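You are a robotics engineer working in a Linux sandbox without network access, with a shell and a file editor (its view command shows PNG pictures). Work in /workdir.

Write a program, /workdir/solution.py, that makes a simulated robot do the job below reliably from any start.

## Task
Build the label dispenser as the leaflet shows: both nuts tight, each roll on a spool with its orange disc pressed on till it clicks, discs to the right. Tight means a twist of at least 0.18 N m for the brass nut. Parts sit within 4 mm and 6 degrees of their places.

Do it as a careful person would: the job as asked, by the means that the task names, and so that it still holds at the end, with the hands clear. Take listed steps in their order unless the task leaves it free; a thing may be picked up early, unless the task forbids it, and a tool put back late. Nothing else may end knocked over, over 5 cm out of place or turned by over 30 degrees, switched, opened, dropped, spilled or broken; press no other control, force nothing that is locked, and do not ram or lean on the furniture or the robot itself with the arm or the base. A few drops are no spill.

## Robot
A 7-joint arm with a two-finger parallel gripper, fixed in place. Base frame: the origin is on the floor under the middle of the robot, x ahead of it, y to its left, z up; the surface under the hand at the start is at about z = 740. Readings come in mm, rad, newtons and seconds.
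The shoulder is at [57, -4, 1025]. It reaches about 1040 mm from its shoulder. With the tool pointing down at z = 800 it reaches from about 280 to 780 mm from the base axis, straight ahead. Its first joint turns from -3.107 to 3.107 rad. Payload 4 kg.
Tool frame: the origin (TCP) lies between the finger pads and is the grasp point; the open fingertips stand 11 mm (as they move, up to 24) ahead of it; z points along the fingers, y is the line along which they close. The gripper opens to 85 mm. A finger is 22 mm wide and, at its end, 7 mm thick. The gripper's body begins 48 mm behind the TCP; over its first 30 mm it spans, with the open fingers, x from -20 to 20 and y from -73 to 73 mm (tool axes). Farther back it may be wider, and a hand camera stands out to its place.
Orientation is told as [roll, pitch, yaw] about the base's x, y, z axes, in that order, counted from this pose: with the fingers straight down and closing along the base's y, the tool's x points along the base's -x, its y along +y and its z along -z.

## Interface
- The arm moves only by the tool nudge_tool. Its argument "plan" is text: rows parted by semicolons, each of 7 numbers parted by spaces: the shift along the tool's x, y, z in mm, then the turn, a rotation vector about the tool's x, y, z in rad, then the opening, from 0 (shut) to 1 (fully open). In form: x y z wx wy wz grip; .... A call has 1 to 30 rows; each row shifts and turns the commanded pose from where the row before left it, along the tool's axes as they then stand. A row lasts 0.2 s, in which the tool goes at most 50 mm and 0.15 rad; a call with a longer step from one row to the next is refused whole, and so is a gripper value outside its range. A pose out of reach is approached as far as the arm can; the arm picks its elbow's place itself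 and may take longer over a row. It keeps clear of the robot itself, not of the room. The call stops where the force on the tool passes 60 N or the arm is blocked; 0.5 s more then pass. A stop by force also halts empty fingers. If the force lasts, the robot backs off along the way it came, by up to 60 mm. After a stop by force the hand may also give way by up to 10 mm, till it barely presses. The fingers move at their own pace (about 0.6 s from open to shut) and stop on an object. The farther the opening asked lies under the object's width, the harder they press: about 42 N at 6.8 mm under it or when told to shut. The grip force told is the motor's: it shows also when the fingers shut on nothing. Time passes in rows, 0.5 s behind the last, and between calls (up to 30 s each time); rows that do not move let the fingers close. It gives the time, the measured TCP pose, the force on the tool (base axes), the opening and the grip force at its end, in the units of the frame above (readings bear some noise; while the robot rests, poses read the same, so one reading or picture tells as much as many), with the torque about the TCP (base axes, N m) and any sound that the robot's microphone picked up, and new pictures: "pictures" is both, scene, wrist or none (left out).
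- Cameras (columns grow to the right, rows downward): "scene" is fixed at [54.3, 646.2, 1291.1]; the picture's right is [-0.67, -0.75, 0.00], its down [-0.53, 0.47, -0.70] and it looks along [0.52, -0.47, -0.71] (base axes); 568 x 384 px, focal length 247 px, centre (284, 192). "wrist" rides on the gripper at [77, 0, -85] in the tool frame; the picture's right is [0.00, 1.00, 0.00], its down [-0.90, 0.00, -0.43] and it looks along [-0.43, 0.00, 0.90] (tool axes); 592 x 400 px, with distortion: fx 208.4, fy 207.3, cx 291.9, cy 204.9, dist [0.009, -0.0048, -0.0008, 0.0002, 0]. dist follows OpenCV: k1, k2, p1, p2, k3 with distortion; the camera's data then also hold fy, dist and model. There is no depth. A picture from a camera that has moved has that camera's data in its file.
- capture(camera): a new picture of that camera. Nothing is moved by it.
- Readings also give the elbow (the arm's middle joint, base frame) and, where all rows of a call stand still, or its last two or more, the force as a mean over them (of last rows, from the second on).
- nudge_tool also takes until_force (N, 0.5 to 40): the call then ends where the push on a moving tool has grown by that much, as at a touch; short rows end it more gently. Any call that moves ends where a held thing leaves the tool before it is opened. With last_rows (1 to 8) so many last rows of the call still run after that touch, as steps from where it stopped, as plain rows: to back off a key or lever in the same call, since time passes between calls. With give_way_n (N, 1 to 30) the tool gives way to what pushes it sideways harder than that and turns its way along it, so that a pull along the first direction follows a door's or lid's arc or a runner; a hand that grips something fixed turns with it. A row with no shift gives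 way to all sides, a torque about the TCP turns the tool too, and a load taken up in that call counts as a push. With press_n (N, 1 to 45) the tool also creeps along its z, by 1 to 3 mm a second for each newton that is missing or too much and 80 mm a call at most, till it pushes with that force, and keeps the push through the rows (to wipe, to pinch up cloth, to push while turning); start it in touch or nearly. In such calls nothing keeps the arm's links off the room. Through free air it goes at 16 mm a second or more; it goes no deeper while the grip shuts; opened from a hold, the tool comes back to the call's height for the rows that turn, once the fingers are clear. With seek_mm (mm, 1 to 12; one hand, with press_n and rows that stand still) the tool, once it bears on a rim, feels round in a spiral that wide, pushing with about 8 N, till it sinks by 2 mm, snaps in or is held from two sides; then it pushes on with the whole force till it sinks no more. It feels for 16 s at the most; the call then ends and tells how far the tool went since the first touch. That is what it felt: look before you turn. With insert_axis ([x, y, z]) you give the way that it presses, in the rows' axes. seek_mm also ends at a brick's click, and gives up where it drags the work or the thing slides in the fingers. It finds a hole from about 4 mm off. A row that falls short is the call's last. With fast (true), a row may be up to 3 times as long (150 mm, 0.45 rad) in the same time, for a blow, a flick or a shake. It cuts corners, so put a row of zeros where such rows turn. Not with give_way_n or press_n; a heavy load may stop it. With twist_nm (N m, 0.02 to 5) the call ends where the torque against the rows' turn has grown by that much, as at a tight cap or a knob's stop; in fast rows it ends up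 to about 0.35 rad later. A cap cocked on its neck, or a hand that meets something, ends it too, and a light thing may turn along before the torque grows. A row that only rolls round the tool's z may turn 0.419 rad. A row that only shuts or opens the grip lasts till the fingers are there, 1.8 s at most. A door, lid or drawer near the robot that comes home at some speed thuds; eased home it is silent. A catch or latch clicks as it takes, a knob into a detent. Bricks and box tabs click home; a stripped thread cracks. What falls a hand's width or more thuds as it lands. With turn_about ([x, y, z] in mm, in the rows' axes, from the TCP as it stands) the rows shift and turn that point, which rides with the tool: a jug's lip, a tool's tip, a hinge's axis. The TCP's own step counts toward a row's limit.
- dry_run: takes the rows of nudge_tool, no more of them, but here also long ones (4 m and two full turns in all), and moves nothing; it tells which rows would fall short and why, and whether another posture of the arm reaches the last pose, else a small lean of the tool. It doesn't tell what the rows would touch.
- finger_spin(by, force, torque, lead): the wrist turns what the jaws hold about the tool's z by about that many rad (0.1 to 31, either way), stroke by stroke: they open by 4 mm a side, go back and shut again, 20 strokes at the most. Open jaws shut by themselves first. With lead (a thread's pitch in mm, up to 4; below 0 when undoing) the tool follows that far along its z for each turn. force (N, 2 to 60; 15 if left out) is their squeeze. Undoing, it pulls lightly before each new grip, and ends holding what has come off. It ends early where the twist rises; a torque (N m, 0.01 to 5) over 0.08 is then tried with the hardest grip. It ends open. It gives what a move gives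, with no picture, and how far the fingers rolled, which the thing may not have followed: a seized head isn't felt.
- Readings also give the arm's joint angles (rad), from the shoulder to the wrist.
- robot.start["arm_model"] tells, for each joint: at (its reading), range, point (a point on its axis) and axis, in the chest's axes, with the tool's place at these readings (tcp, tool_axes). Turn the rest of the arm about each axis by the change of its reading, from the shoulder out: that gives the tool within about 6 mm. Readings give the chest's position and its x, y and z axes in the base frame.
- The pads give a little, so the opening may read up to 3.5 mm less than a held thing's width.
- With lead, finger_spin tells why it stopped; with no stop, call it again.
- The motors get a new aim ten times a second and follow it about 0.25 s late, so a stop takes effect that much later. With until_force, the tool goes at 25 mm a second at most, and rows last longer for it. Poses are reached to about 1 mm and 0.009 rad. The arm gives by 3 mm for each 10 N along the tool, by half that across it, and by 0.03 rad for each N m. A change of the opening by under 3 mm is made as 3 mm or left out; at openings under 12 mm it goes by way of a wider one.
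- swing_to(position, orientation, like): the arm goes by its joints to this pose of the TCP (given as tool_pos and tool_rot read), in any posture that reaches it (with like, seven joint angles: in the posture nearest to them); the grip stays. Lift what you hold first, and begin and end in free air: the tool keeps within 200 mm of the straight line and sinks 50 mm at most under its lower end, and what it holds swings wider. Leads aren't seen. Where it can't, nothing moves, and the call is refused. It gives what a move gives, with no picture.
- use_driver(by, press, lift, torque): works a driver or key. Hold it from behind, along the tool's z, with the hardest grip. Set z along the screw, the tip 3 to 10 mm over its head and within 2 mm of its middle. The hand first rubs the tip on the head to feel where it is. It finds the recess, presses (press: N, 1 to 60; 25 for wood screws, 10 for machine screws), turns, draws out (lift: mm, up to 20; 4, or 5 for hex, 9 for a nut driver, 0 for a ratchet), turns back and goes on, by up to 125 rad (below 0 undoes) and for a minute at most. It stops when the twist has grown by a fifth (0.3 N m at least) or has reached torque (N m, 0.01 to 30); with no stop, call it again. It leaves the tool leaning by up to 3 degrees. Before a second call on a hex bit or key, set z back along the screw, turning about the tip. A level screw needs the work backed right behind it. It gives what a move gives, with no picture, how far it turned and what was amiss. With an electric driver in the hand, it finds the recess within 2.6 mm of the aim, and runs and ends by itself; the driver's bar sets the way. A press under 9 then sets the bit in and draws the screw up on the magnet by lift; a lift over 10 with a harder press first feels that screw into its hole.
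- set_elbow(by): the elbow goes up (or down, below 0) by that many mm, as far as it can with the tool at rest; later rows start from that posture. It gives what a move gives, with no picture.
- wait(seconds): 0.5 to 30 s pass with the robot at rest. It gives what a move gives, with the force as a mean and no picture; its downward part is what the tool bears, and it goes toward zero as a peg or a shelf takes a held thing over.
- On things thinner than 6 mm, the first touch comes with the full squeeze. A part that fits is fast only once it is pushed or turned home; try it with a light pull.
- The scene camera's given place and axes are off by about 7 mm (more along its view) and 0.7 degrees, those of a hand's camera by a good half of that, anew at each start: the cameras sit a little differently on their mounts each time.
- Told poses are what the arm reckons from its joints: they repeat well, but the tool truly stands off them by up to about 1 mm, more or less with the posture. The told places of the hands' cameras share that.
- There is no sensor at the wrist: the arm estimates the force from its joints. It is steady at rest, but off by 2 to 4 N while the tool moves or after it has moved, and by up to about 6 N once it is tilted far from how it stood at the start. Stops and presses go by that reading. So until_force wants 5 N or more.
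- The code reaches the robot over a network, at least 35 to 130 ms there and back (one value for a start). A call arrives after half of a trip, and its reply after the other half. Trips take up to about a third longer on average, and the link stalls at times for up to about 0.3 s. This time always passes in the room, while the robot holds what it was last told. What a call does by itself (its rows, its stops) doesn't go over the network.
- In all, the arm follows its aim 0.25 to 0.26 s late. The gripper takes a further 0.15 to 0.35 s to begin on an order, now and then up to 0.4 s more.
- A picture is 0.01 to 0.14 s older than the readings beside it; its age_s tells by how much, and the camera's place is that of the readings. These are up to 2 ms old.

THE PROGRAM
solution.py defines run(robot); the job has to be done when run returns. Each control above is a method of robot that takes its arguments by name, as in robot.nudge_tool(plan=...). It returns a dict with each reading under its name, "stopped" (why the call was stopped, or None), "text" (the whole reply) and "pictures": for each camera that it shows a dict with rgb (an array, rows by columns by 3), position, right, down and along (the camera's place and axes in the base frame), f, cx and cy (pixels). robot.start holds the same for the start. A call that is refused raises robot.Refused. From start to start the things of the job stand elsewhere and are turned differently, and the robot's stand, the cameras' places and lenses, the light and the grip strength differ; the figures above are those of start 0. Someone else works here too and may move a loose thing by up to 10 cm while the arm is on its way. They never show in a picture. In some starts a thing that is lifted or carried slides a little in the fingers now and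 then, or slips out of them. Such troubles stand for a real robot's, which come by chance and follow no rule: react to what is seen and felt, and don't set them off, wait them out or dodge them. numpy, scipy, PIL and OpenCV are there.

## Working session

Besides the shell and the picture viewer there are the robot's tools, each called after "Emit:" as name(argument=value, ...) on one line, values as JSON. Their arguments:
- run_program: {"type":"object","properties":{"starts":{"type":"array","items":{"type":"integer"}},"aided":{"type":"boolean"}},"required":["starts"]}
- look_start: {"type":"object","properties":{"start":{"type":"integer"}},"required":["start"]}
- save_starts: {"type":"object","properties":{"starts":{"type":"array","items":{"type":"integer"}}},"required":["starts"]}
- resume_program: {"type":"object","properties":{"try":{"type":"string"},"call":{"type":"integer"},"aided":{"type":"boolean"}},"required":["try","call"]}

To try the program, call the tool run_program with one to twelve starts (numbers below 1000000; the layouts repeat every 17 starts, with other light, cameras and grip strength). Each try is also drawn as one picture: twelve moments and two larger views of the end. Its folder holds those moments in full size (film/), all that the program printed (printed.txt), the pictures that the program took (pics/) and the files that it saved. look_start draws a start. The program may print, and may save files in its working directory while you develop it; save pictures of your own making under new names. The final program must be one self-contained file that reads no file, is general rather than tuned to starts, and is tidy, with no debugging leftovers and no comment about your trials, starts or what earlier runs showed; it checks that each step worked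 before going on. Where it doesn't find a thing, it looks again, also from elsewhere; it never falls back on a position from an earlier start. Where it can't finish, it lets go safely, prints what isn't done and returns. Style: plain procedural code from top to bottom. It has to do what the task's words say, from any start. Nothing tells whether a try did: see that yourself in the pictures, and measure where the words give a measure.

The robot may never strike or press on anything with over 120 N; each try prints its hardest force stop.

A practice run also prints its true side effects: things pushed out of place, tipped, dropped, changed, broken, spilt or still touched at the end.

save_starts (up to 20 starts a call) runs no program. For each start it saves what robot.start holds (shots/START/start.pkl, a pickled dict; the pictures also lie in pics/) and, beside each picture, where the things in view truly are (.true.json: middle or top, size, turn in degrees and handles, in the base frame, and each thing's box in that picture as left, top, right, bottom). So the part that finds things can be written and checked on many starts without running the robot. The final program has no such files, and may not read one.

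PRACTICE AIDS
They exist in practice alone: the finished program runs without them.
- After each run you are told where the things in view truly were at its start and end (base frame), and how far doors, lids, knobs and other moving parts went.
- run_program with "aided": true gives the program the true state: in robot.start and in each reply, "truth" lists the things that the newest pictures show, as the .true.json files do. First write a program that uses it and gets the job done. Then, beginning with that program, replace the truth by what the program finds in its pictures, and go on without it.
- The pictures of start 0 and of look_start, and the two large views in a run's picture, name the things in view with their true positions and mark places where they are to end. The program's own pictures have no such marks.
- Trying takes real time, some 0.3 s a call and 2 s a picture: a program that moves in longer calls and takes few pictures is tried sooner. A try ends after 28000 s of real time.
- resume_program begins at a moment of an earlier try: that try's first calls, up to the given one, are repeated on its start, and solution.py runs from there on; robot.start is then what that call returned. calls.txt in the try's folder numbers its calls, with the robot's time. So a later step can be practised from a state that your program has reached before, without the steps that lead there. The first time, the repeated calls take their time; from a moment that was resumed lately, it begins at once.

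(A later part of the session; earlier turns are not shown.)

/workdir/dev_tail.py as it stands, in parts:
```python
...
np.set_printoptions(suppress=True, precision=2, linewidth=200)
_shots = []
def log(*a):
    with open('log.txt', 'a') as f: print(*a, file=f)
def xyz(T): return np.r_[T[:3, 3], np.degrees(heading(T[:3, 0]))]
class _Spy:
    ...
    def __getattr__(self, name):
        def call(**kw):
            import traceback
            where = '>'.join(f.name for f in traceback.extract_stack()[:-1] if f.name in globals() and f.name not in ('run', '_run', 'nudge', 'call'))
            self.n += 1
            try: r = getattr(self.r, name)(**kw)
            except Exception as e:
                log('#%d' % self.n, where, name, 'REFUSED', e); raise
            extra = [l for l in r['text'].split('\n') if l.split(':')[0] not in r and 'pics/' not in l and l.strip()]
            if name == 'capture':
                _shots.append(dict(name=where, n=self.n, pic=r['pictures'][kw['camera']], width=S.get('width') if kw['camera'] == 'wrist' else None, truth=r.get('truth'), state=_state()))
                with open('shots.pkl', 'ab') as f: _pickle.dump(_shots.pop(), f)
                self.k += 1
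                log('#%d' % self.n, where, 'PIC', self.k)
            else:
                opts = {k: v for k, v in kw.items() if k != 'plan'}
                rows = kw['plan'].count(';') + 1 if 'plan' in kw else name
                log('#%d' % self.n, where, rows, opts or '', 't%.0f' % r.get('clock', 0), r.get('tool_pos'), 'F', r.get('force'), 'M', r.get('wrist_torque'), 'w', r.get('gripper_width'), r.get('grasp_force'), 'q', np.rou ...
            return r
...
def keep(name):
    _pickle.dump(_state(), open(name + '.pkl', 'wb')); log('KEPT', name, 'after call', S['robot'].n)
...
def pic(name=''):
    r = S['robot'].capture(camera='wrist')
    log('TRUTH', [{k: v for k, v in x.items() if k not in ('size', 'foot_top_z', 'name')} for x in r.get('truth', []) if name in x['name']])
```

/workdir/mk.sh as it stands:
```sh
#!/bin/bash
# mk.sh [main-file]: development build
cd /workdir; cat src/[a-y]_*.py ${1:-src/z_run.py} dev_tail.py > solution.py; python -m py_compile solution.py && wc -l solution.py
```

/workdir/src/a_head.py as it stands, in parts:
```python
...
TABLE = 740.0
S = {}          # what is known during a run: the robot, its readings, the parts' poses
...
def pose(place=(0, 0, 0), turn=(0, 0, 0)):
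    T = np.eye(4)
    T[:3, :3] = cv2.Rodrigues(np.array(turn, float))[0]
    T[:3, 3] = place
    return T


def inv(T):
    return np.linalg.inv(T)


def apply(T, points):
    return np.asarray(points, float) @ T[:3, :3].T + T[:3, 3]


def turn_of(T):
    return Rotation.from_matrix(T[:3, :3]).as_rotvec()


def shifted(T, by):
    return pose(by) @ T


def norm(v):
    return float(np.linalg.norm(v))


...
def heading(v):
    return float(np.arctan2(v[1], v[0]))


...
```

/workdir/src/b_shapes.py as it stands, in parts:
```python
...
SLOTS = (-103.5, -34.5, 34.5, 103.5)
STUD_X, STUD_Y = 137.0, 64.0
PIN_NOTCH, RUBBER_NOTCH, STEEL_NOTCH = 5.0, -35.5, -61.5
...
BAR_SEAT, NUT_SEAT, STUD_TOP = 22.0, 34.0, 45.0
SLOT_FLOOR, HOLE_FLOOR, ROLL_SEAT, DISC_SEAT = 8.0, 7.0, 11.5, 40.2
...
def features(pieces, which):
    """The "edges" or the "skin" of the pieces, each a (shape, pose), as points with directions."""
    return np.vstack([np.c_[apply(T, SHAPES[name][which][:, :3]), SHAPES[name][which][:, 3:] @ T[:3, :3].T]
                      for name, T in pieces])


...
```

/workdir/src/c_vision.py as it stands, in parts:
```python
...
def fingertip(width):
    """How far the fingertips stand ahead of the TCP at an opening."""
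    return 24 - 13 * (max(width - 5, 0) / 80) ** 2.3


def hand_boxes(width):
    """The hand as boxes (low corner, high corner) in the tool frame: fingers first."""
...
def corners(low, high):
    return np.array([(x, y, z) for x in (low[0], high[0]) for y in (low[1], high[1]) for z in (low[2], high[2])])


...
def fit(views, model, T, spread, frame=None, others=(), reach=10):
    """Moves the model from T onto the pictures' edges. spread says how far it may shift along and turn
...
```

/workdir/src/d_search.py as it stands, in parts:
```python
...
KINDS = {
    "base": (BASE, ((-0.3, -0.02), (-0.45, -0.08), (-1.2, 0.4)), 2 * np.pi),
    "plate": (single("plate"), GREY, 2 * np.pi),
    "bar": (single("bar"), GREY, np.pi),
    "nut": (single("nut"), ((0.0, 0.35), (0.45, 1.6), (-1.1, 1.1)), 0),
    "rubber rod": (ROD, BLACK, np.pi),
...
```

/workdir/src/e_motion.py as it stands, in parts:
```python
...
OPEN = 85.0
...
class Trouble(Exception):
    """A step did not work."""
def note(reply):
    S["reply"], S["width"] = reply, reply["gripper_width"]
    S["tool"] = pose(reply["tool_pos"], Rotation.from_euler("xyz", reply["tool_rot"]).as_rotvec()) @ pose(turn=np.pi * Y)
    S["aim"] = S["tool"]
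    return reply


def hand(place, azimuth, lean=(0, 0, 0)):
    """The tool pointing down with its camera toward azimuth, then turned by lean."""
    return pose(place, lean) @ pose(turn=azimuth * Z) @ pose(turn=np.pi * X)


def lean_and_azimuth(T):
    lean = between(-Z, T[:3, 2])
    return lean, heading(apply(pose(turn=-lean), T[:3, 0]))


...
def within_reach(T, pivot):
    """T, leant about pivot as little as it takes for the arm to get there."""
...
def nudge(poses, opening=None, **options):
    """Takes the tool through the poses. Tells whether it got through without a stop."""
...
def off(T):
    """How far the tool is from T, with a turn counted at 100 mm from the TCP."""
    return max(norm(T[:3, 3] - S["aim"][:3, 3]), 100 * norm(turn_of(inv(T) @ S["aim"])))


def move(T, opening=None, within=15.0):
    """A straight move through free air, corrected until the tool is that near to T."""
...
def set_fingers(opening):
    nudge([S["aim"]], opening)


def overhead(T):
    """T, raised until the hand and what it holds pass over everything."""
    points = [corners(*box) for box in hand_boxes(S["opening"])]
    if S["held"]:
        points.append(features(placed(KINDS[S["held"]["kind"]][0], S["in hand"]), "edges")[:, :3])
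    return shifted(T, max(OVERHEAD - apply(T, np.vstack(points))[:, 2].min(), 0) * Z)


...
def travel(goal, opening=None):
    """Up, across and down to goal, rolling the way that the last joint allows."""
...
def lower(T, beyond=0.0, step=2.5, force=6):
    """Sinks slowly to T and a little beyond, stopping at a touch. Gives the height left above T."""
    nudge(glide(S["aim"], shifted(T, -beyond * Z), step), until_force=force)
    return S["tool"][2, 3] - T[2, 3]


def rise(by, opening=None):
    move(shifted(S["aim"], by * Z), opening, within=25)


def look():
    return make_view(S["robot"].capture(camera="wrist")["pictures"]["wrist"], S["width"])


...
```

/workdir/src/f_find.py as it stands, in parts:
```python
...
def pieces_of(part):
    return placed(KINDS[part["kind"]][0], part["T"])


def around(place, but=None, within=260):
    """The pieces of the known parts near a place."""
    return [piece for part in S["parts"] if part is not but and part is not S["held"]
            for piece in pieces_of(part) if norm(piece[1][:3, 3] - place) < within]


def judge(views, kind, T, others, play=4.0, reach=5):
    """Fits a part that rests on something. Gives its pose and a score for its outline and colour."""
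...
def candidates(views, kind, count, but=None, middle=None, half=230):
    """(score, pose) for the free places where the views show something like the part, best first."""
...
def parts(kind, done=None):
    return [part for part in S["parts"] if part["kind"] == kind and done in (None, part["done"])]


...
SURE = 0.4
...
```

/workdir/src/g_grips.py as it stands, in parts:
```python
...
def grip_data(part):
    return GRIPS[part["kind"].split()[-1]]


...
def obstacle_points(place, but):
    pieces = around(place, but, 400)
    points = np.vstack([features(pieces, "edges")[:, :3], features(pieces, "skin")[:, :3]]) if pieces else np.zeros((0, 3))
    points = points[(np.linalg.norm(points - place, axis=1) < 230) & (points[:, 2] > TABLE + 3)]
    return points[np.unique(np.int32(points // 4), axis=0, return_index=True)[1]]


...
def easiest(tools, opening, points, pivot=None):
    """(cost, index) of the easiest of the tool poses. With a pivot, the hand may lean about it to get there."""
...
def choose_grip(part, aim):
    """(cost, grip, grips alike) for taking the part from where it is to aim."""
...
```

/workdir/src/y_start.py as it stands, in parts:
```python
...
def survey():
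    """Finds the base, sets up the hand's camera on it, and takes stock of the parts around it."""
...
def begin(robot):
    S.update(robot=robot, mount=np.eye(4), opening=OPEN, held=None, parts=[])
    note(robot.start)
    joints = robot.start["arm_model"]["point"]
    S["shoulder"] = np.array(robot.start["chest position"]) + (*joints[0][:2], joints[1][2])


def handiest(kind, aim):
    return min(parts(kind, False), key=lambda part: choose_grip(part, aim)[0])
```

View /workdir/runs/013_start17/film.png

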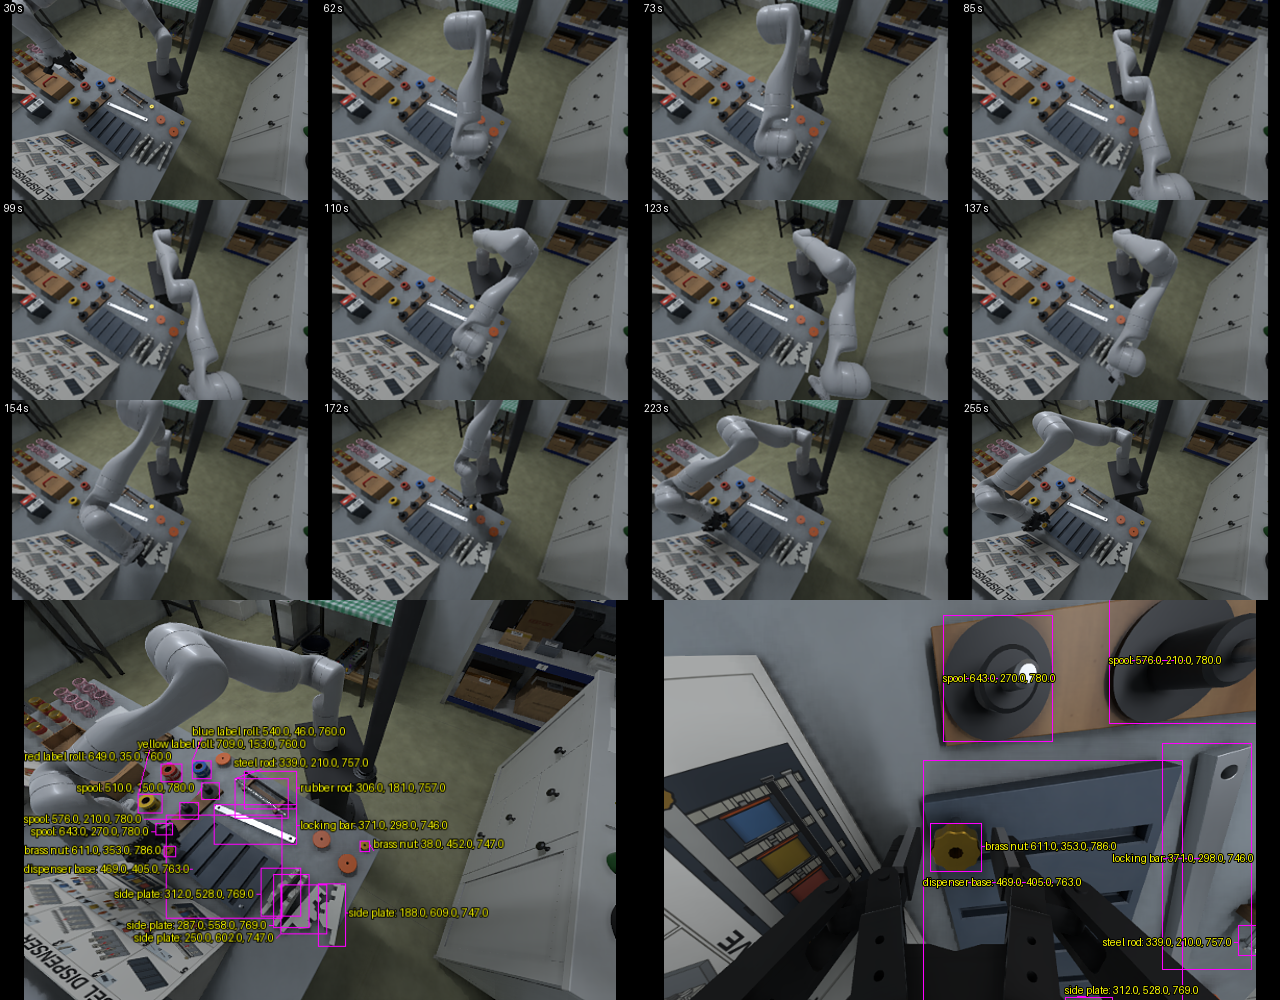

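```bash
cd /workdir && cat > src/h_skills.py <<'E'
# ---------------------------------------------------------------- keeping track

def follow(view, anchor):
    """Brings the pose of the base or the holder, and of all that stands on it, up to date."""
    old = anchor["T"]
    group = [anchor] + [part for part in S["parts"] if part.get("on") is anchor]
    model = [(name, inv(old) @ T) for part in group for name, T in pieces_of(part)]
    others = pieces_of(S["held"]) if S["held"] else ()
    new, quality = fit([view], model, old, (3, 3, 0, 0, 0, 0.015), others=others, reach=8)
    log('follow', anchor['kind'], xyz(new) - xyz(old), round(quality, 2))
    if quality < 0.2:
        raise Trouble(f"the {anchor['kind']} is not where it was")
    for part in group:
        part["T"] = new @ inv(old) @ part["T"]


def seen_again(view, part):
    """Fits a loose part where it was, or else seeks it close by. Tells whether the view shows it."""
    kind, place = part["kind"], part["T"][:3, 3]
    T, score = judge([view], kind, part["T"], around(place, part))
    log('again', kind, xyz(T) - xyz(part['T']), round(score, 2))
    if score < (0.25 if kind == "steel rod" else SURE):
        score, T = (candidates([view], kind, 1, part, place, 130) or [(0, None)])[0]
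        log('sought', round(score, 2), None if T is None else xyz(T))
        if score < SURE:
            return False
    part["T"] = T
    return True


def vantage(part, grip):
    """A pose for looking at a part, turned as the grip is."""
    length = np.ptp(features(KINDS[part["kind"]][0], "edges")[:, :3], axis=0).max()
    T = part["T"] @ grip @ pose((-20, 0, -45 - 0.3 * length))
    return within_reach(overhead(T), part["T"][:3, 3])


# ---------------------------------------------------------------- taking and placing

def take(part, aim):
    """Looks at the part, grips it in a way that suits its aim, and lifts it."""
    width, spare = grip_data(part)[:2]
    for _ in range(4):
        cost, grip, alike = choose_grip(part, aim)
        log('take', part['kind'], xyz(part['T']), 'cost', round(cost, 1), 'tilt', round(np.degrees(norm(lean_and_azimuth(part['T'] @ grip)[0]))))
        if grip is None:
            raise Trouble(f"the {part['kind']} is out of reach")
        before = part["T"]
        travel(vantage(part, grip), OPEN)
        if not seen_again(look(), part):
            raise Trouble(f"the {part['kind']} is not where it was")
        if norm((part["T"] - before)[:3, 3]) < 4 and norm(turn_of(inv(before) @ part["T"])) < 0.08:
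            break
    T = part["T"] @ grip
    top = obstacle_points(T[:3, 3], None)
    top = top[np.linalg.norm(top[:, :2] - T[:2, 3], axis=1) < 70, 2].max()
    above = shifted(T, (top + 6 - apply(T, corners(*hand_boxes(width)[0]))[:, 2].min()) * Z)
    move(overhead(T), width + spare)
    move(above, within=1.2)
    left = lower(T, step=5)
    log('left', round(left, 1), 'off', round(off(T), 1))
    if left > 2.5:
        raise Trouble(f"the fingers met something at the {part['kind']}")
    set_fingers(0)
    if not width - 5 < S["width"] < width + 2:
        raise Trouble(f"the {part['kind']} is not between the fingers")
    in_hand = inv(grip) @ pose(apply(inv(part["T"]), part["T"][:3, 3] - (S["tool"][:3, 3] - T[:3, 3]) * (1, 1, 1)))
    in_hand[1, 3] = inv(grip)[1, 3]
    S.update({"held": part, "grip": grip, "alike": alike, "in hand": in_hand, "gripped width": S["width"]})
    part["on"] = None
    feel_in_hand(look(), False)


def feel_in_hand(view, use=True):
    """Measures how the held part sits between the fingers."""
    part, tool = S["held"], view["tool"]
    T, model = tool @ S["in hand"], KINDS[part["kind"]][0]
    spot = tool @ pose((fingertip(S["width"]) - 10) * Z)
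    new, quality = fit([view], model, T, (3, 1, 3, 0, 0.06, 0.01), spot, reach=8)
    change = inv(spot) @ new @ inv(T) @ spot
    firm, firm_quality = fit([view], model, T, (1.5, 1, 0, 0, 0, 0.01), spot, reach=4)
    small = inv(spot) @ firm @ inv(T) @ spot
    log('in hand', part['kind'], change[:3, 3], np.degrees(turn_of(change)), round(quality, 2), '| firm', small[:2, 3], round(firm_quality, 2))
    if use:
        new = firm if firm_quality > quality - 0.1 and norm(small[:3, 3]) < 2 else new
        part["T"], S["in hand"] = new, inv(tool) @ new


def bring(anchor, place, gap):
    """Carries the held part to gap above its place on the anchor, checks both by picture, and lines them up.
    Gives the tool's pose with the part in its place."""
    part, aim = S["held"], anchor["T"] @ place
    points = obstacle_points(aim[:3, 3], part)
    index = easiest([aim @ G for G in S["alike"]], S["width"] + 6, points, aim[:3, 3])[1]
    twin = S["alike"][index] @ inv(S["grip"])

    def seat():
        aim = anchor["T"] @ place
        return within_reach(aim @ twin @ inv(S["in hand"]), aim[:3, 3])

    travel(shifted(seat(), (gap + 12) * Z))
    view = look()
    feel_in_hand(view)
    follow(view, anchor)
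    move(shifted(seat(), gap * Z), within=0.6)
    return seat()


def set_home(seat, slack=3.0):
    """Lowers the held part to its seat, over a chamfer if need be."""
    left = lower(seat, 4.0)
    log('seated', round(left, 2))
    if left > slack:
        left = lower(seat, 4.0, force=12)
        log('pushed', round(left, 2))
    if left > slack:
        nudge([S["aim"]], press_n=10, seek_mm=4, insert_axis=list(-S["aim"][2, :3]))
        left = S["tool"][2, 3] - seat[2, 3]
        log('sought', round(left, 2), S['tool'][:2, 3] - seat[:2, 3])
    if left > slack:
        raise Trouble(f"the {S['held']['kind']} does not go in")


def let_go(spare=6):
    """Opens the fingers a little and draws them up and clear."""
    part = S["held"]
    part["T"] = S["tool"] @ S["in hand"]
    set_fingers(grip_data(part)[0] + spare)
    S["held"] = None
    rise(35)


def confirm(part, anchor, place):
    """Checks by picture that the part lies in its place."""
    aim = anchor["T"] @ place
    T = overhead(S["tool"] @ pose((-20, 0, -25)))
    travel(within_reach(T, aim[:3, 3]), OPEN)
    view = look()
    model = KINDS[part["kind"]][0]
    T, quality = fit([view], model, aim, (4, 4, 4, 0.03, 0.03, 0.03), others=around(aim[:3, 3], part), reach=8)
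    log('confirm', part['kind'], (inv(aim) @ T)[:3, 3], np.degrees(turn_of(inv(aim) @ T)), round(quality, 2))
    part.update(T=aim, on=anchor, done=True)


def fit_part(part, anchor, place, gap):
    """Takes a part and sets it down at its place on the anchor."""
    take(part, anchor["T"] @ place)
    set_home(bring(anchor, place, gap))
    let_go()
    confirm(part, anchor, place)


def fit_nut(nut, base, x):
    start = pose((x, STUD_Y, STUD_TOP - 4))
    take(nut, base["T"] @ start)
    set_home(bring(base, start, 9), 2.5)
    let_go(12)
    low = base["T"] @ pose((x, STUD_Y, NUT_SEAT + 4))
    T = hand(low[:3, 3] + (2.5 + fingertip(28.5)) * Z, heading(base["T"][:3, 1]) - 0.9)
    T = within_reach(T, low[:3, 3] + 9 * Z)
    log('lean', np.degrees(norm(lean_and_azimuth(T)[0])))
    travel(shifted(T, 20 * Z), 40)
    move(shifted(T, 15 * Z), within=0.8)
    log('left', lower(shifted(T, 3 * Z)))
    for _ in range(5):
        r = note(S["robot"].finger_spin(by=12.5, lead=1.5, torque=0.3))
        log(r['text'])
        pic('nut')
        if r['stopped'] or 'twist' in r['text']:
            break
    rise(35)
    confirm(nut, base, pose((x, STUD_Y, NUT_SEAT)))


def load_spool(spool, roll, holder):
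    place = inv(holder["T"]) @ spool["T"]
    fit_part(roll, holder, place @ pose(ROLL_SEAT * Z), 66 - ROLL_SEAT + 4)
    seat_place = place @ pose(DISC_SEAT * Z)
    disc = handiest("disc", holder["T"] @ seat_place)
    take(disc, holder["T"] @ seat_place)
    seat = bring(holder, seat_place, 66 - DISC_SEAT + 4)
    log('disc', lower(seat, 4.0)); pic('spool')
    log('disc', lower(seat, 14.0, 1.5, 20)); log(S['reply']['text'])
    log('disc', lower(seat, 14.0, 1.5, 15)); log(S['reply']['text'])
    let_go()
    confirm(disc, holder, seat_place)
    S["parts"] = [part for part in S["parts"] if not any(part is piece for piece in (spool, roll, disc))]
    S["parts"].append(dict(kind="unit", T=spool["T"], on=holder, done=False))
    return S["parts"][-1]


E
cat > x4.py <<'E'
def run(robot):
    begin(robot); survey(); keep('surveyed')
    base, holder = parts("base")[0], parts("holder")[0]
    for spool in parts("spool"):
        log('spool', (inv(holder['T']) @ spool['T'])[:3, 3], spool['T'][:3, 2])
        spool.update(T=pose((*apply(spool['T'], 12 * Z)[:2], TABLE + HOLE_FLOOR)), on=holder)
    for x in SLOTS[::-1]:
        place = pose((x, 0, SLOT_FLOOR))
        fit_part(handiest("plate", base["T"] @ place), base, place, 18 - SLOT_FLOOR + 5)
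    keep('plates')
    fit_part(parts("bar")[0], base, pose((0, STUD_Y, BAR_SEAT)), 28)
    keep('bar')
    for x in (-STUD_X, STUD_X):
        fit_nut(handiest("nut", base["T"] @ pose((x, STUD_Y, STUD_TOP))), base, x)
    keep('nuts')
    for kind, y in (("rubber rod", RUBBER_NOTCH), ("steel rod", STEEL_NOTCH)):
        fit_part(parts(kind)[0], base, pose((0, y, 34.7)), 20)
    keep('rods')
    for colour, x in (("red", -69), ("yellow", 0), ("blue", 69)):
        spool = min(parts("spool"), key=lambda p: (inv(base["T"]) @ p["T"])[1, 3])
        unit = load_spool(spool, parts(colour + " roll")[0], holder)
        fit_part(unit, base, pose((x - 32.5, PIN_NOTCH, 54), np.pi / 2 * Y), 20)
        keep(colour)
    rise(80)
E
python - <<'E'
s=open('/workdir/dev_tail.py').read()
s=s.replace("extra = [l for l in r['text'].split('\\n') if l.split(':')[0] not in r and 'pics/' not in l and l.strip()]","extra = [l for l in r['text'].split('\\n') if l.split(':')[0] not in _STD and 'pics/' not in l and l.strip()] + [k + '*' for k in r if k not in _STD]")
s=s.replace("_shots = []","_shots = []\n_STD = ['stopped', 'text', 'clock', 'tool_pos', 'tool_rot', 'force', 'wrist_torque', 'gripper_width', 'grasp_force', 'joint angles', 'elbow', 'chest position', 'chest axes', 'pictures', 'truth']")
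open('/workdir/dev_tail.py','w').write(s)
E
./mk.sh x4.py
```

```text
1185 solution.py
```

Emit:
run_program(starts=[17,19], aided=true)

```text
start 17: the program crashed; ended at 528 s after 151 calls; force stops 0; side effects: ld nut0 is still touched; picture: runs/014_start17/film.png
truly, at the start (base frame, mm): dispenser base middle [469.0, 405.0, 763.0], turned -45.0 degrees; side plate middle [187.0, 609.0, 769.0], turned -41.0 degrees; side plate middle [239.0, 585.0, 769.0], turned -57.0 degrees; side plate middle [288.0, 559.0, 769.0], turned -45.0 degrees; side plate middle [312.0, 528.0, 769.0], turned -52.0 degrees; locking bar middle [371.0, 298.0, 746.0], turned -36.0 degrees; steel rod middle [339.0, 210.0, 757.0], turned 41.0 degrees; rubber rod middle [306.0, 181.0, 757.0], turned 41.0 degrees; spool middle [510.0, 150.0, 780.0], turned -48.0 degrees; red label roll middle [649.0, 35.0, 760.0], turned 129.0 degrees; spool middle [576.0, 210.0, 780.0], turned -48.0 degrees; yellow label roll middle [709.0, 153.0, 760.0], turned 80.0 degrees; spool middle [643.0, 270.0, 780.0], turned -48.0 degrees; blue label roll middle [540.0, 46.0, 760.0], turned 162.0 degrees; brass nut middle [38.0, 452.0, 747.0], turned 39.0 degrees; brass nut middle [204.0, 301.0, 747.0], turned -89.0 degrees
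truly, at the end (base frame, mm): dispenser base middle [469.0, 405.0, 763.0], turned -45.0 degrees; side plate middle [494.0, 381.0, 777.0], turned -45.0 degrees; side plate middle [542.0, 332.0, 777.0], turned -45.0 degrees; side plate middle [445.0, 430.0, 777.0], turned -45.0 degrees; side plate middle [397.0, 479.0, 777.0], turned -45.0 degrees; locking bar middle [513.0, 450.0, 774.0], turned 135.0 degrees; steel rod middle [339.0, 210.0, 757.0], turned 41.0 degrees; rubber rod middle [306.0, 181.0, 757.0], turned 41.0 degrees; spool middle [510.0, 150.0, 780.0], turned -48.0 degrees; red label roll middle [649.0, 35.0, 760.0], turned 129.0 degrees; spool middle [576.0, 210.0, 780.0], turned -48.0 degrees; yellow label roll middle [709.0, 153.0, 760.0], turned 80.0 degrees; spool middle [643.0, 270.0, 780.0], turned -48.0 degrees; blue label roll middle [540.0, 46.0, 760.0], turned 162.0 degrees; brass nut middle [609.0, 356.0, 796.0], turned 21.0 degrees; brass nut middle [419.0, 547.0, 780.0], turned -87.0 degrees
Traceback (most recent call last):
  File "solution.py", line 1173, in run
    _run(_Spy(robot))
    ~~~~^^^^^^^^^^^^^
  File "solution.py", line 1124, in run
    fit_nut(handiest("nut", base["T"] @ pose((x, STUD_Y, STUD_TOP))), base, x)
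    ~~~~~~~^^^^^^^^^^^^^^^^^^^^^^^^^^^^^^^^^^^^^^^^^^^^^^^^^^^^^^^^^^^^^^^^^^^
  File "solution.py", line 1047, in fit_nut
    set_home(bring(base, start, 9), 2.5)
    ~~~~~~~~^^^^^^^^^^^^^^^^^^^^^^^^^^^^
  File "solution.py", line 1012, in set_home
    raise Trouble(f"the {S['held']['kind']} does not go in")
<run_path>.Trouble: the nut does not go in

start 19: the program crashed; ended at 85 s after 43 calls; force stops 0; side effects: ld cheek0 on the floor; picture: runs/014_start19/film.png
truly, at the start (base frame, mm): dispenser base middle [570.0, 412.0, 763.0], turned -45.0 degrees; side plate middle [328.0, 686.0, 769.0], turned -35.0 degrees; side plate middle [349.0, 628.0, 769.0], turned -40.0 degrees; side plate middle [406.0, 601.0, 769.0], turned -42.0 degrees; side plate middle [442.0, 586.0, 769.0], turned -45.0 degrees; locking bar middle [473.0, 309.0, 746.0], turned -39.0 degrees; steel rod middle [395.0, 281.0, 757.0], turned 47.0 degrees; rubber rod middle [365.0, 248.0, 757.0], turned 47.0 degrees; spool middle [608.0, 160.0, 780.0], turned -45.0 degrees; red label roll middle [811.0, 95.0, 760.0], turned -53.0 degrees; spool middle [672.0, 223.0, 780.0], turned -45.0 degrees; yellow label roll middle [869.0, 269.0, 760.0], turned -58.0 degrees; spool middle [735.0, 287.0, 780.0], turned -45.0 degrees; blue label roll middle [685.0, -13.0, 760.0], turned -104.0 degrees; brass nut middle [198.0, 489.0, 747.0], turned -18.0 degrees; brass nut middle [204.0, 391.0, 747.0], turned 147.0 degrees
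truly, at the end (base frame, mm): dispenser base middle [570.0, 412.0, 763.0], turned -45.0 degrees; side plate middle [265.0, 748.0, 396.0], turned -119.0 degrees; side plate middle [643.0, 339.0, 777.0], turned -45.0 degrees; side plate middle [406.0, 601.0, 769.0], turned -42.0 degrees; side plate middle [442.0, 586.0, 769.0], turned -45.0 degrees; locking bar middle [473.0, 309.0, 746.0], turned -39.0 degrees; steel rod middle [395.0, 281.0, 757.0], turned 47.0 degrees; rubber rod middle [365.0, 248.0, 757.0], turned 47.0 degrees; spool middle [608.0, 160.0, 780.0], turned -45.0 degrees; red label roll middle [811.0, 95.0, 760.0], turned -53.0 degrees; spool middle [672.0, 223.0, 780.0], turned -45.0 degrees; yellow label roll middle [869.0, 269.0, 760.0], turned -58.0 degrees; spool middle [735.0, 287.0, 780.0], turned -45.0 degrees; blue label roll middle [685.0, -13.0, 760.0], turned -104.0 degrees; brass nut middle [198.0, 489.0, 747.0], turned -18.0 degrees; brass nut middle [204.0, 391.0, 747.0], turned 147.0 degrees
Traceback (most recent call last):
  File "solution.py", line 1173, in run
    _run(_Spy(robot))
    ~~~~^^^^^^^^^^^^^
  File "solution.py", line 1119, in run
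    fit_part(handiest("plate", base["T"] @ place), base, place, 18 - SLOT_FLOOR + 5)
    ~~~~~~~~^^^^^^^^^^^^^^^^^^^^^^^^^^^^^^^^^^^^^^^^^^^^^^^^^^^^^^^^^^^^^^^^^^^^^^^^
  File "solution.py", line 1039, in fit_part
    set_home(bring(anchor, place, gap))
             ~~~~~^^^^^^^^^^^^^^^^^^^^
  File "solution.py", line 992, in bring
    travel(shifted(seat(), (gap + 12) * Z))
    ~~~~~~^^^^^^^^^^^^^^^^^^^^^^^^^^^^^^^^^
  File "solution.py", line 607, in travel
    raise Trouble("the arm was stopped on its way")
<run_path>.Trouble: the arm was stopped on its way
```

```bash
cd /workdir; cat > lg.sh <<'E'
#!/bin/bash
# lg.sh run start [from] [to]: compact log ; no from: only notes
f=$(ls /workdir/runs/$(printf %03d $1)_start$2/log.txt)
if [ -z "$3" ]; then grep -v '^#' $f | cut -c1-220; else awk -v a=$3 -v b=${4:-99999} '/^#/{n=substr($1,2)+0} n>=a&&n<=b' $f | sed 's/fit_part>//; s/attempt>//; s/the force on the tool changed by as much as was asked; the commanded pose now lies on the ro[a-z ,]*/TOUCH/g' | cut -c1-${W:-230}; fi
E
chmod +x lg.sh; ./lg.sh 14 17 | head -70; ./lg.sh 14 17 108 | W=600 head -90
```

```text
mount [ 0.04  1.24 -2.12] [-0.   -0.13 -0.2 ] [('base', 0), ('red roll', 0.8), ('yellow roll', 0.75), ('blue roll', 0.92), ('disc', 0.72), ('disc', 0.63), ('disc', 0.53), ('nut', 0.69), ('nut', 0.6), ('spool', 0.6), ('sp
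KEPT surveyed after call 18
spool [-0.01  0.14  7.16] [-0. -0.  1.]
spool [-89.86  -0.01   7.19] [-0.01  0.01  1.  ]
spool [89.76  0.32  7.7 ] [ 0.01 -0.01  1.  ]
take plate [240.49 584.4  740.   -57.56] cost 1.5 tilt 0
again plate [0.28 0.58 0.   0.14] 0.7
left -0.4 off 0.2
in hand plate [-2.01  0.16  0.26] [-0.   -0.17 -0.15] 0.77 | firm [-1.91  0.16] 0.77
in hand plate [-1.62  0.01 -0.13] [ 0.   -0.11 -0.12] 0.77 | firm [-1.82  0.01] 0.76
follow base [0.24 0.31 0.   0.03] 0.78
seated 8.3
pushed 4.5
sought -0.6 [-1.21  0.93]
confirm plate [-0.6   0.18 -0.68] [0.98 0.13 0.06] 0.66
take plate [188.92 608.4  740.   -41.39] cost 1.5 tilt 0
again plate [-0.42 -0.07  0.   -0.11] 0.7
left -0.2 off 0.3
in hand plate [-1.41  0.02  0.41] [-0.   -0.1  -0.01] 0.75 | firm [-1.12  0.02] 0.74
in hand plate [-0.99  0.02 -0.03] [0.   0.04 0.04] 0.75 | firm [-0.97  0.02] 0.75
follow base [-0.46 -0.09  0.    0.04] 0.62
seated 7.6
pushed 4.6
sought -0.3 [-0.63  0.94]
confirm plate [-0.38  0.23 -1.24] [-0.38  0.22 -0.04] 0.7
take plate [289.47 558.68 740.   -45.15] cost 2.3 tilt 0
again plate [-0.09  0.84  0.   -0.07] 0.67
left -0.4 off 0.2
in hand plate [-1.45 -0.1   0.3 ] [-0.   -0.25  0.18] 0.77 | firm [-1.41 -0.09] 0.77
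in hand plate [-0.81 -0.13  0.52] [ 0.   -0.98  0.26] 0.68 | firm [-1.38 -0.12] 0.71
follow base [0.01 0.36 0.   0.02] 0.57
seated -0.1
confirm plate [ 0.38  0.26 -1.42] [-0.51  0.07  0.07] 0.72
take plate [313.06 527.86 740.   -52.52] cost 0.2 tilt 0
again plate [0.16 0.1  0.   0.06] 0.74
left -0.7 off 0.3
in hand plate [-1.81  0.03  0.55] [-0.    0.02  0.04] 0.77 | firm [-1.54  0.11] 0.74
in hand plate [-1.54  0.06  0.26] [ 0.    0.12 -0.14] 0.8 | firm [-1.37  0.05] 0.75
follow base [0.1  0.62 0.   0.09] 0.6
seated 8.0
pushed 0.1
confirm plate [ 0.31  0.01 -1.62] [-0.28  0.1  -0.12] 0.74
KEPT plates after call 87
take bar [372.11 297.93 740.   143.7 ] cost 4.9 tilt 20
again bar [-0.56  0.07  0.   -0.04] 0.89
left 0.3 off 0.4
in hand bar [ 0.53 -0.08  3.63] [-0.   -0.22  0.13] 0.83 | firm [-1.29 -0.  ] 0.88
in hand bar [-1.98 -0.11  3.25] [-0.    1.15  0.07] 0.78 | firm [-1.27 -0.15] 0.82
follow base [ 0.27 -0.58  0.   -0.13] 0.64
seated 5.57
pushed 5.57
sought -0.13 [-0.31 -2.38]
confirm bar [ 1.23 -0.99 -2.24] [0.63 0.51 0.15] 0.84
KEPT bar after call 106
take nut [205.52 301.16 740.     0.  ] cost 1.3 tilt 0
again nut [-1.18  0.15  0.    0.  ] 0.54
left 0.2 off 0.2
in hand nut [-2.38 -0.25  3.12] [ 0.   -0.14  0.04] 0.6 | firm [-0.05  0.06] 0.4
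in hand nut [-2.32 -0.16  3.1 ] [ 0.   -0.86  0.21] 0.62 | firm [ 0.09 -0.11] 0.58
follow base [ 0.09 -1.83  0.   -0.37] 0.53
seated 4.6
pushed 4.3
sought -0.1 [-2.01  0.64]
lean 8.592990582998203e-22
left 0.07677003812932526
clock: 308.6
tool_pos: [417.3, 547.0, 805.0]
tool_rot: [-0.002, 0.007, 3.072]
force: [1.5, 2.2, 0.8]
mean force: [2.09, 2.12, 0.71]
#108 fit_nut>take>look PIC 28
again nut [-1.18  0.15  0.    0.  ] 0.54
#109 fit_nut>take>move 2  t217 [204.0, 301.5, 846.1] F [-0.1, 0.3, -0.6] M [-0.02, -0.29, -0.08] w 37.9 0.1 q [ 1.1  0.4  0.   2.2 -0.   0.6  0.6]  joints allow a turn about the tool's z of: [2.618, -3.84] | joints allow a turn ab
#110 fit_nut>take>move 3  t218 [205.1, 301.6, 793.8] F [1.7, -0.3, 1.8] M [-0.06, 0.22, 0.1] w 37.9 0.1 q [ 1.2  0.5  0.   2.2 -0.1  0.4  0.6]  joints allow a turn about the tool's z of: [4.887, -3.665] | joints allow a turn about
#111 fit_nut>take>lower 7 {'until_force': 6} t220 [204.9, 301.0, 765.9] F [0.6, 2.0, -0.3] M [-0.26, 0.02, 0.14] w 37.9 0.1 q [ 1.1  0.6  0.   2.2 -0.1  0.3  0.6]  joints allow a turn about the tool's z of: [4.887, -3.665] | joint
left 0.2 off 0.2
#112 fit_nut>take>set_fingers 1  t221 [204.6, 300.9, 766.0] F [0.9, 1.6, 0.3] M [-0.28, 0.07, 0.11] w 29.5 33.9 q [ 1.1  0.6  0.   2.2 -0.1  0.3  0.6]  mean force: [0.84, 1.78, 0.07] | joints allow a turn about the tool's z of: [4
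#113 fit_nut>take>look PIC 29
in hand nut [-2.38 -0.25  3.12] [ 0.   -0.14  0.04] 0.6 | firm [-0.05  0.06] 0.4
#114 fit_nut>bring>travel 15  t225 [420.3, 547.5, 861.0] F [3.2, 0.7, 0.3] M [-0.12, 0.33, 0.07] w 29.3 33.5 q [ 1.   1.  -0.1  0.8  0.1  1.3  1.3]  joints allow a turn about the tool's z of: [4.712, -1.92] | joints allow a turn a
#115 fit_nut>bring>travel>move 2  t226 [420.1, 548.0, 827.4] F [1.5, 1.1, 0.2] M [-0.22, 0.07, 0.04] w 29.3 33.4 q [ 1.   1.  -0.1  0.9  0.1  1.2  1.3]  joints allow a turn about the tool's z of: [4.887, -1.92] | joints allow a tu
#116 fit_nut>bring>look PIC 30
in hand nut [-2.32 -0.16  3.1 ] [ 0.   -0.86  0.21] 0.62 | firm [ 0.09 -0.11] 0.58
follow base [ 0.09 -1.83  0.   -0.37] 0.53
#117 fit_nut>bring>move 1  t227 [421.2, 545.7, 816.6] F [0.7, 1.6, 1.1] M [-0.33, 0.1, 0.02] w 29.3 34.0 q [ 1.   1.  -0.1  0.9  0.1  1.2  1.3]  joints allow a turn about the tool's z of: [4.887, -1.92] | joints allow a turn about
#118 fit_nut>set_home>lower 7 {'until_force': 6} t228 [421.5, 546.1, 811.6] F [0.7, 1.9, 1.3] M [-0.35, 0.21, 0.09] w 29.3 34.2 q [ 1.   1.  -0.1  0.9  0.1  1.2  1.3] stopped in row 6: TOUCH's line, as far along as the tool got jo
seated 4.6
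#119 fit_nut>set_home>lower 5 {'until_force': 12} t230 [421.6, 546.3, 811.3] F [0.2, 0.1, 11.1] M [-0.39, 0.2, 0.08] w 29.3 33.5 q [ 1.   1.  -0.1  0.9  0.1  1.2  1.3]  joints allow a turn about the tool's z of: [4.887, -1.92] | j
pushed 4.3
#120 fit_nut>set_home 1 {'press_n': 10, 'seek_mm': 4, 'insert_axis': [np.float64(0.0019999986666670556), np.float64(-0.002999989500013025), np.float64(0.9999935000130417)]} t239 [419.1, 546.5, 806.9] F [2.5, 1.5, 0.3] M [-0.14, 0.
sought -0.1 [-2.01  0.64]
#121 fit_nut>let_go>set_fingers 1  t240 [419.0, 546.4, 806.8] F [1.7, 0.8, -0.2] M [-0.13, 0.12, 0.11] w 40.7 0.1 q [ 1.   1.  -0.1  0.9  0.1  1.2  1.3]  mean force: [2.04, 1.1, -0.1] | joints allow a turn about the tool's z of: [
#122 fit_nut>let_go>rise>move 2  t241 [418.8, 545.6, 842.9] F [-0.1, 1.3, -0.6] M [-0.22, -0.1, 0.02] w 40.7 0.1 q [ 1.   1.  -0.1  0.9  0.1  1.2  1.3]  joints allow a turn about the tool's z of: [4.887, -1.92] | joints allow a tu
lean 8.592990582998203e-22
#123 fit_nut>travel 23  t246 [420.5, 547.2, 856.2] F [2.7, -0.3, -0.5] M [0.04, 0.26, -0.03] w 40.7 0.0 q [ 1.1  1.   0.4  0.9 -0.4  1.3 -0.9]  joints allow a turn about the tool's z of: [2.269, -4.363] | joints allow a turn about
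#124 fit_nut>travel>move 2  t247 [421.0, 545.9, 823.8] F [1.8, 0.7, -0.1] M [-0.17, 0.22, 0.12] w 40.7 0.1 q [ 1.1  1.   0.4  0.9 -0.4  1.2 -0.9]  joints allow a turn about the tool's z of: [2.269, -4.538] | joints allow a turn ab
#125 fit_nut>move 1  t248 [421.0, 546.0, 818.9] F [1.5, 0.4, 0.4] M [-0.02, 0.14, 0.08] w 40.7 0.1 q [ 1.1  1.   0.4  0.9 -0.4  1.2 -0.9]  joints allow a turn about the tool's z of: [2.269, -4.538] | joints allow a turn about the 
#126 fit_nut>lower 6 {'until_force': 6} t250 [421.3, 546.0, 806.8] F [1.6, 0.7, 0.0] M [0.0, 0.19, 0.23] w 40.7 0.1 q [ 1.1  1.1  0.4  0.9 -0.4  1.2 -0.9]  joints allow a turn about the tool's z of: [2.269, -4.538] | joints allow 
left 0.07677003812932526
#127 fit_nut finger_spin {'by': 12.5, 'lead': 1.5, 'torque': 0.3} t309 [417.3, 547.0, 805.0] F [1.5, 2.2, 0.8] M [-0.21, 0.23, -0.06] w 44.4 0.1 q [ 1.   1.   0.1  0.9 -0.1  1.2 -1. ]  mean force: [2.09, 2.12, 0.71] | fingers roll
clock: 308.6
tool_pos: [417.3, 547.0, 805.0]
tool_rot: [-0.002, 0.007, 3.072]
force: [1.5, 2.2, 0.8]
mean force: [2.09, 2.12, 0.71]
wrist_torque: [-0.21, 0.23, -0.06]
gripper_width: 44.4
grasp_force: 0.1
joint angles: [1.049, 1.038, 0.147, 0.939, -0.133, 1.166, -0.993]
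elbow: [246.2, 312.0, 1237.2]
chest position: [0.1, 0.2, 1024.5]
chest axes: [[1.0, 0.0, 0.0], [0.0, 1.0, 0.0], [0.0, 0.0, 1.0]]
fingers rolled: 12.497
strokes: 6
#128 fit_nut>pic PIC 31
TRUTH [{'centre': [38.0, 452.0, 747.0], 'yaw': 39.0, 'tilt': 0}, {'centre': [419.0, 547.0, 786.0], 'yaw': -42.0, 'tilt': 0}]
#129 fit_nut finger_spin {'by': 12.5, 'lead': 1.5, 'torque': 0.3} t368 [418.9, 547.0, 801.1] F [1.2, 0.7, 0.7] M [-0.05, 0.07, 0.07] w 44.0 0.0 q [ 1.   1.   0.1  0.9 -0.1  1.2 -1. ]  mean force: [1.39, 0.72, 0.64] | fingers rolle
clock: 367.6
tool_pos: [418.9, 547.0, 801.1]
tool_rot: [-0.007, 0.003, 3.131]
force: [1.2, 0.7, 0.7]
mean force: [1.39, 0.72, 0.64]
wrist_torque: [-0.05, 0.07, 0.07]
gripper_width: 44.0
grasp_force: 0.0
joint angles: [1.014, 1.042, 0.068, 0.942, -0.065, 1.15, -0.965]
elbow: [256.9, 306.0, 1236.9]
chest position: [0.1, 0.2, 1024.5]
chest axes: [[1.0, 0.0, 0.0], [0.0, 1.0, 0.0], [0.0, 0.0, 1.0]]
fingers rolled: 12.497
strokes: 6
#130 fit_nut>pic PIC 32
TRUTH [{'centre': [38.0, 452.0, 747.0], 'yaw': 39.0, 'tilt': 0}, {'centre': [419.0, 547.0, 784.0], 'yaw': -32.0, 'tilt': 0}]
#131 fit_nut finger_spin {'by': 12.5, 'lead': 1.5, 'torque': 0.3} t427 [418.6, 547.1, 798.4] F [2.3, 1.0, -1.3] M [0.0, 0.19, 0.06] w 44.0 0.0 q [ 1.   1.   0.   1.  -0.   1.1 -0.9]  mean force: [2.29, 1.06, -1.11] | fingers rolle
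clock: 427.3
tool_pos: [418.6, 547.1, 798.4]
tool_rot: [-0.011, 0.009, -3.08]
force: [2.3, 1.0, -1.3]
mean force: [2.29, 1.06, -1.11]
wrist_torque: [0.0, 0.19, 0.06]
gripper_width: 44.0
grasp_force: 0.0
joint angles: [1.004, 1.04, 0.037, 0.955, -0.033, 1.133, -0.909]
elbow: [260.1, 303.0, 1237.0]
chest position: [0.1, 0.2, 1024.5]
chest axes: [[1.0, 0.0, 0.0], [0.0, 1.0, 0.0], [0.0, 0.0, 1.0]]
fingers rolled: 12.497
strokes: 6
#132 fit_nut>pic PIC 33
TRUTH [{'centre': [38.0, 452.0, 747.0], 'yaw': 39.0, 'tilt': 0}, {'centre': [419.0, 547.0, 782.0], 'yaw': -27.0, 'tilt': 0}]
#133 fit_nut finger_spin {'by': 12.5, 'lead': 1.5, 'torque': 0.3} t489 [419.1, 546.7, 798.3] F [1.5, -1.1, -0.7] M [0.18, 0.1, 0.15] w 43.5 0.1 q [ 1.   1.   0.1  1.  -0.1  1.1 -1.2] the twist at the wrist rose to the torque asked
clock: 489.1
tool_pos: [419.1, 546.7, 798.3]
tool_rot: [-0.009, 0.007, 2.924]
force: [1.5, -1.1, -0.7]
mean force: [1.29, -0.92, -0.68]
wrist_torque: [0.18, 0.1, 0.15]
gripper_width: 43.5
grasp_force: 0.1
joint angles: [1.026, 1.042, 0.093, 0.951, -0.086, 1.14, -1.162]
```

```bash
cd /workdir && W=500 ./lg.sh 14 19 34
```

```text
#34 confirm>travel 4  t74 [624.0, 320.4, 860.9] F [1.1, 0.1, 1.3] M [0.01, 0.21, -0.01] w 85.2 0.1 q [ 0.5  0.8  0.   1.2 -0.1  0.9  0.3]  joints allow a turn about the tool's z of: [3.84, -3.316] | joints allow a turn about the tool's z of*
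#35 confirm>look PIC 11
confirm plate [ 0.57  0.53 -0.28] [-0.17  0.21  0.18] 0.77
take plate [327.95 686.21 740.   -35.41] cost 2.1 tilt 10
#36 take>travel 14  t77 [308.3, 657.4, 880.8] F [-0.6, 0.3, 1.9] M [0.11, -0.31, 0.04] w 85.2 0.0 q [ 1.3  1.   0.1  0.8 -0.   1.2 -0.3]  joints allow a turn about the tool's z of: [3.142, -3.665] | joints allow a turn about the tool's z of*
#37 take>look PIC 12
again plate [ 0.38  0.19  0.   -0.13] 0.7
#38 take>move 3  t79 [327.3, 684.4, 847.4] F [-0.4, 0.0, 1.0] M [0.06, 0.02, 0.04] w 23.1 0.1 q [ 1.2  1.1  0.1  0.7 -0.   1.2 -0.3]  joints allow a turn about the tool's z of: [2.967, -3.491] | joints allow a turn about the tool's z of*
#39 take>move 2  t80 [327.0, 685.0, 829.8] F [0.5, 0.2, 1.2] M [0.03, 0.15, 0.1] w 23.1 0.1 q [ 1.2  1.1  0.1  0.7 -0.   1.2 -0.3]  joints allow a turn about the tool's z of: [2.967, -3.491] | joints allow a turn about the tool's z of*
#40 take>lower 9 {'until_force': 6} t82 [326.6, 685.0, 794.7] F [0.4, -0.8, 0.6] M [0.21, 0.05, 0.14] w 23.1 0.0 q [ 1.2  1.1  0.1  0.7 -0.   1.1 -0.3]  joints allow a turn about the tool's z of: [3.142, -3.665] | joints allow a turn about the tool's z of*
left 0.2 off 0.2
#41 take>set_fingers 1  t83 [326.6, 685.1, 794.9] F [0.4, -0.7, 0.7] M [0.23, 0.06, 0.16] w 14.0 40.7 q [ 1.2  1.1  0.1  0.7 -0.   1.1 -0.3]  mean force: [0.45, -0.8, 0.65] | joints allow a turn about the tool's z of: [3.142, -3.665] | mean force* | joints allow a turn about the tool's z of*
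#42 take>look PIC 13
in hand plate [-1.31 -0.33 -0.19] [-0.   -0.13  0.08] 0.82 | firm [-1.59 -0.32] 0.82
#43 bring>travel 16  t85 [327.0, 685.1, 888.2] F [0.6, 0.8, 0.6] M [-0.06, 0.02, -0.01] w 0.0 29.9 q [ 1.2  1.1  0.1  0.6 -0.   1.3 -0.3] stopped in row 5: the held thing left the tool; the commanded pose is now the measured one joints allow a turn about the tool's z of: [2.967, -3.491] | stopped in row 5: the held thing left the tool; the commanded pose is now the measured one | joints allow a turn about the tool's z of* | stopped in row 5*
```

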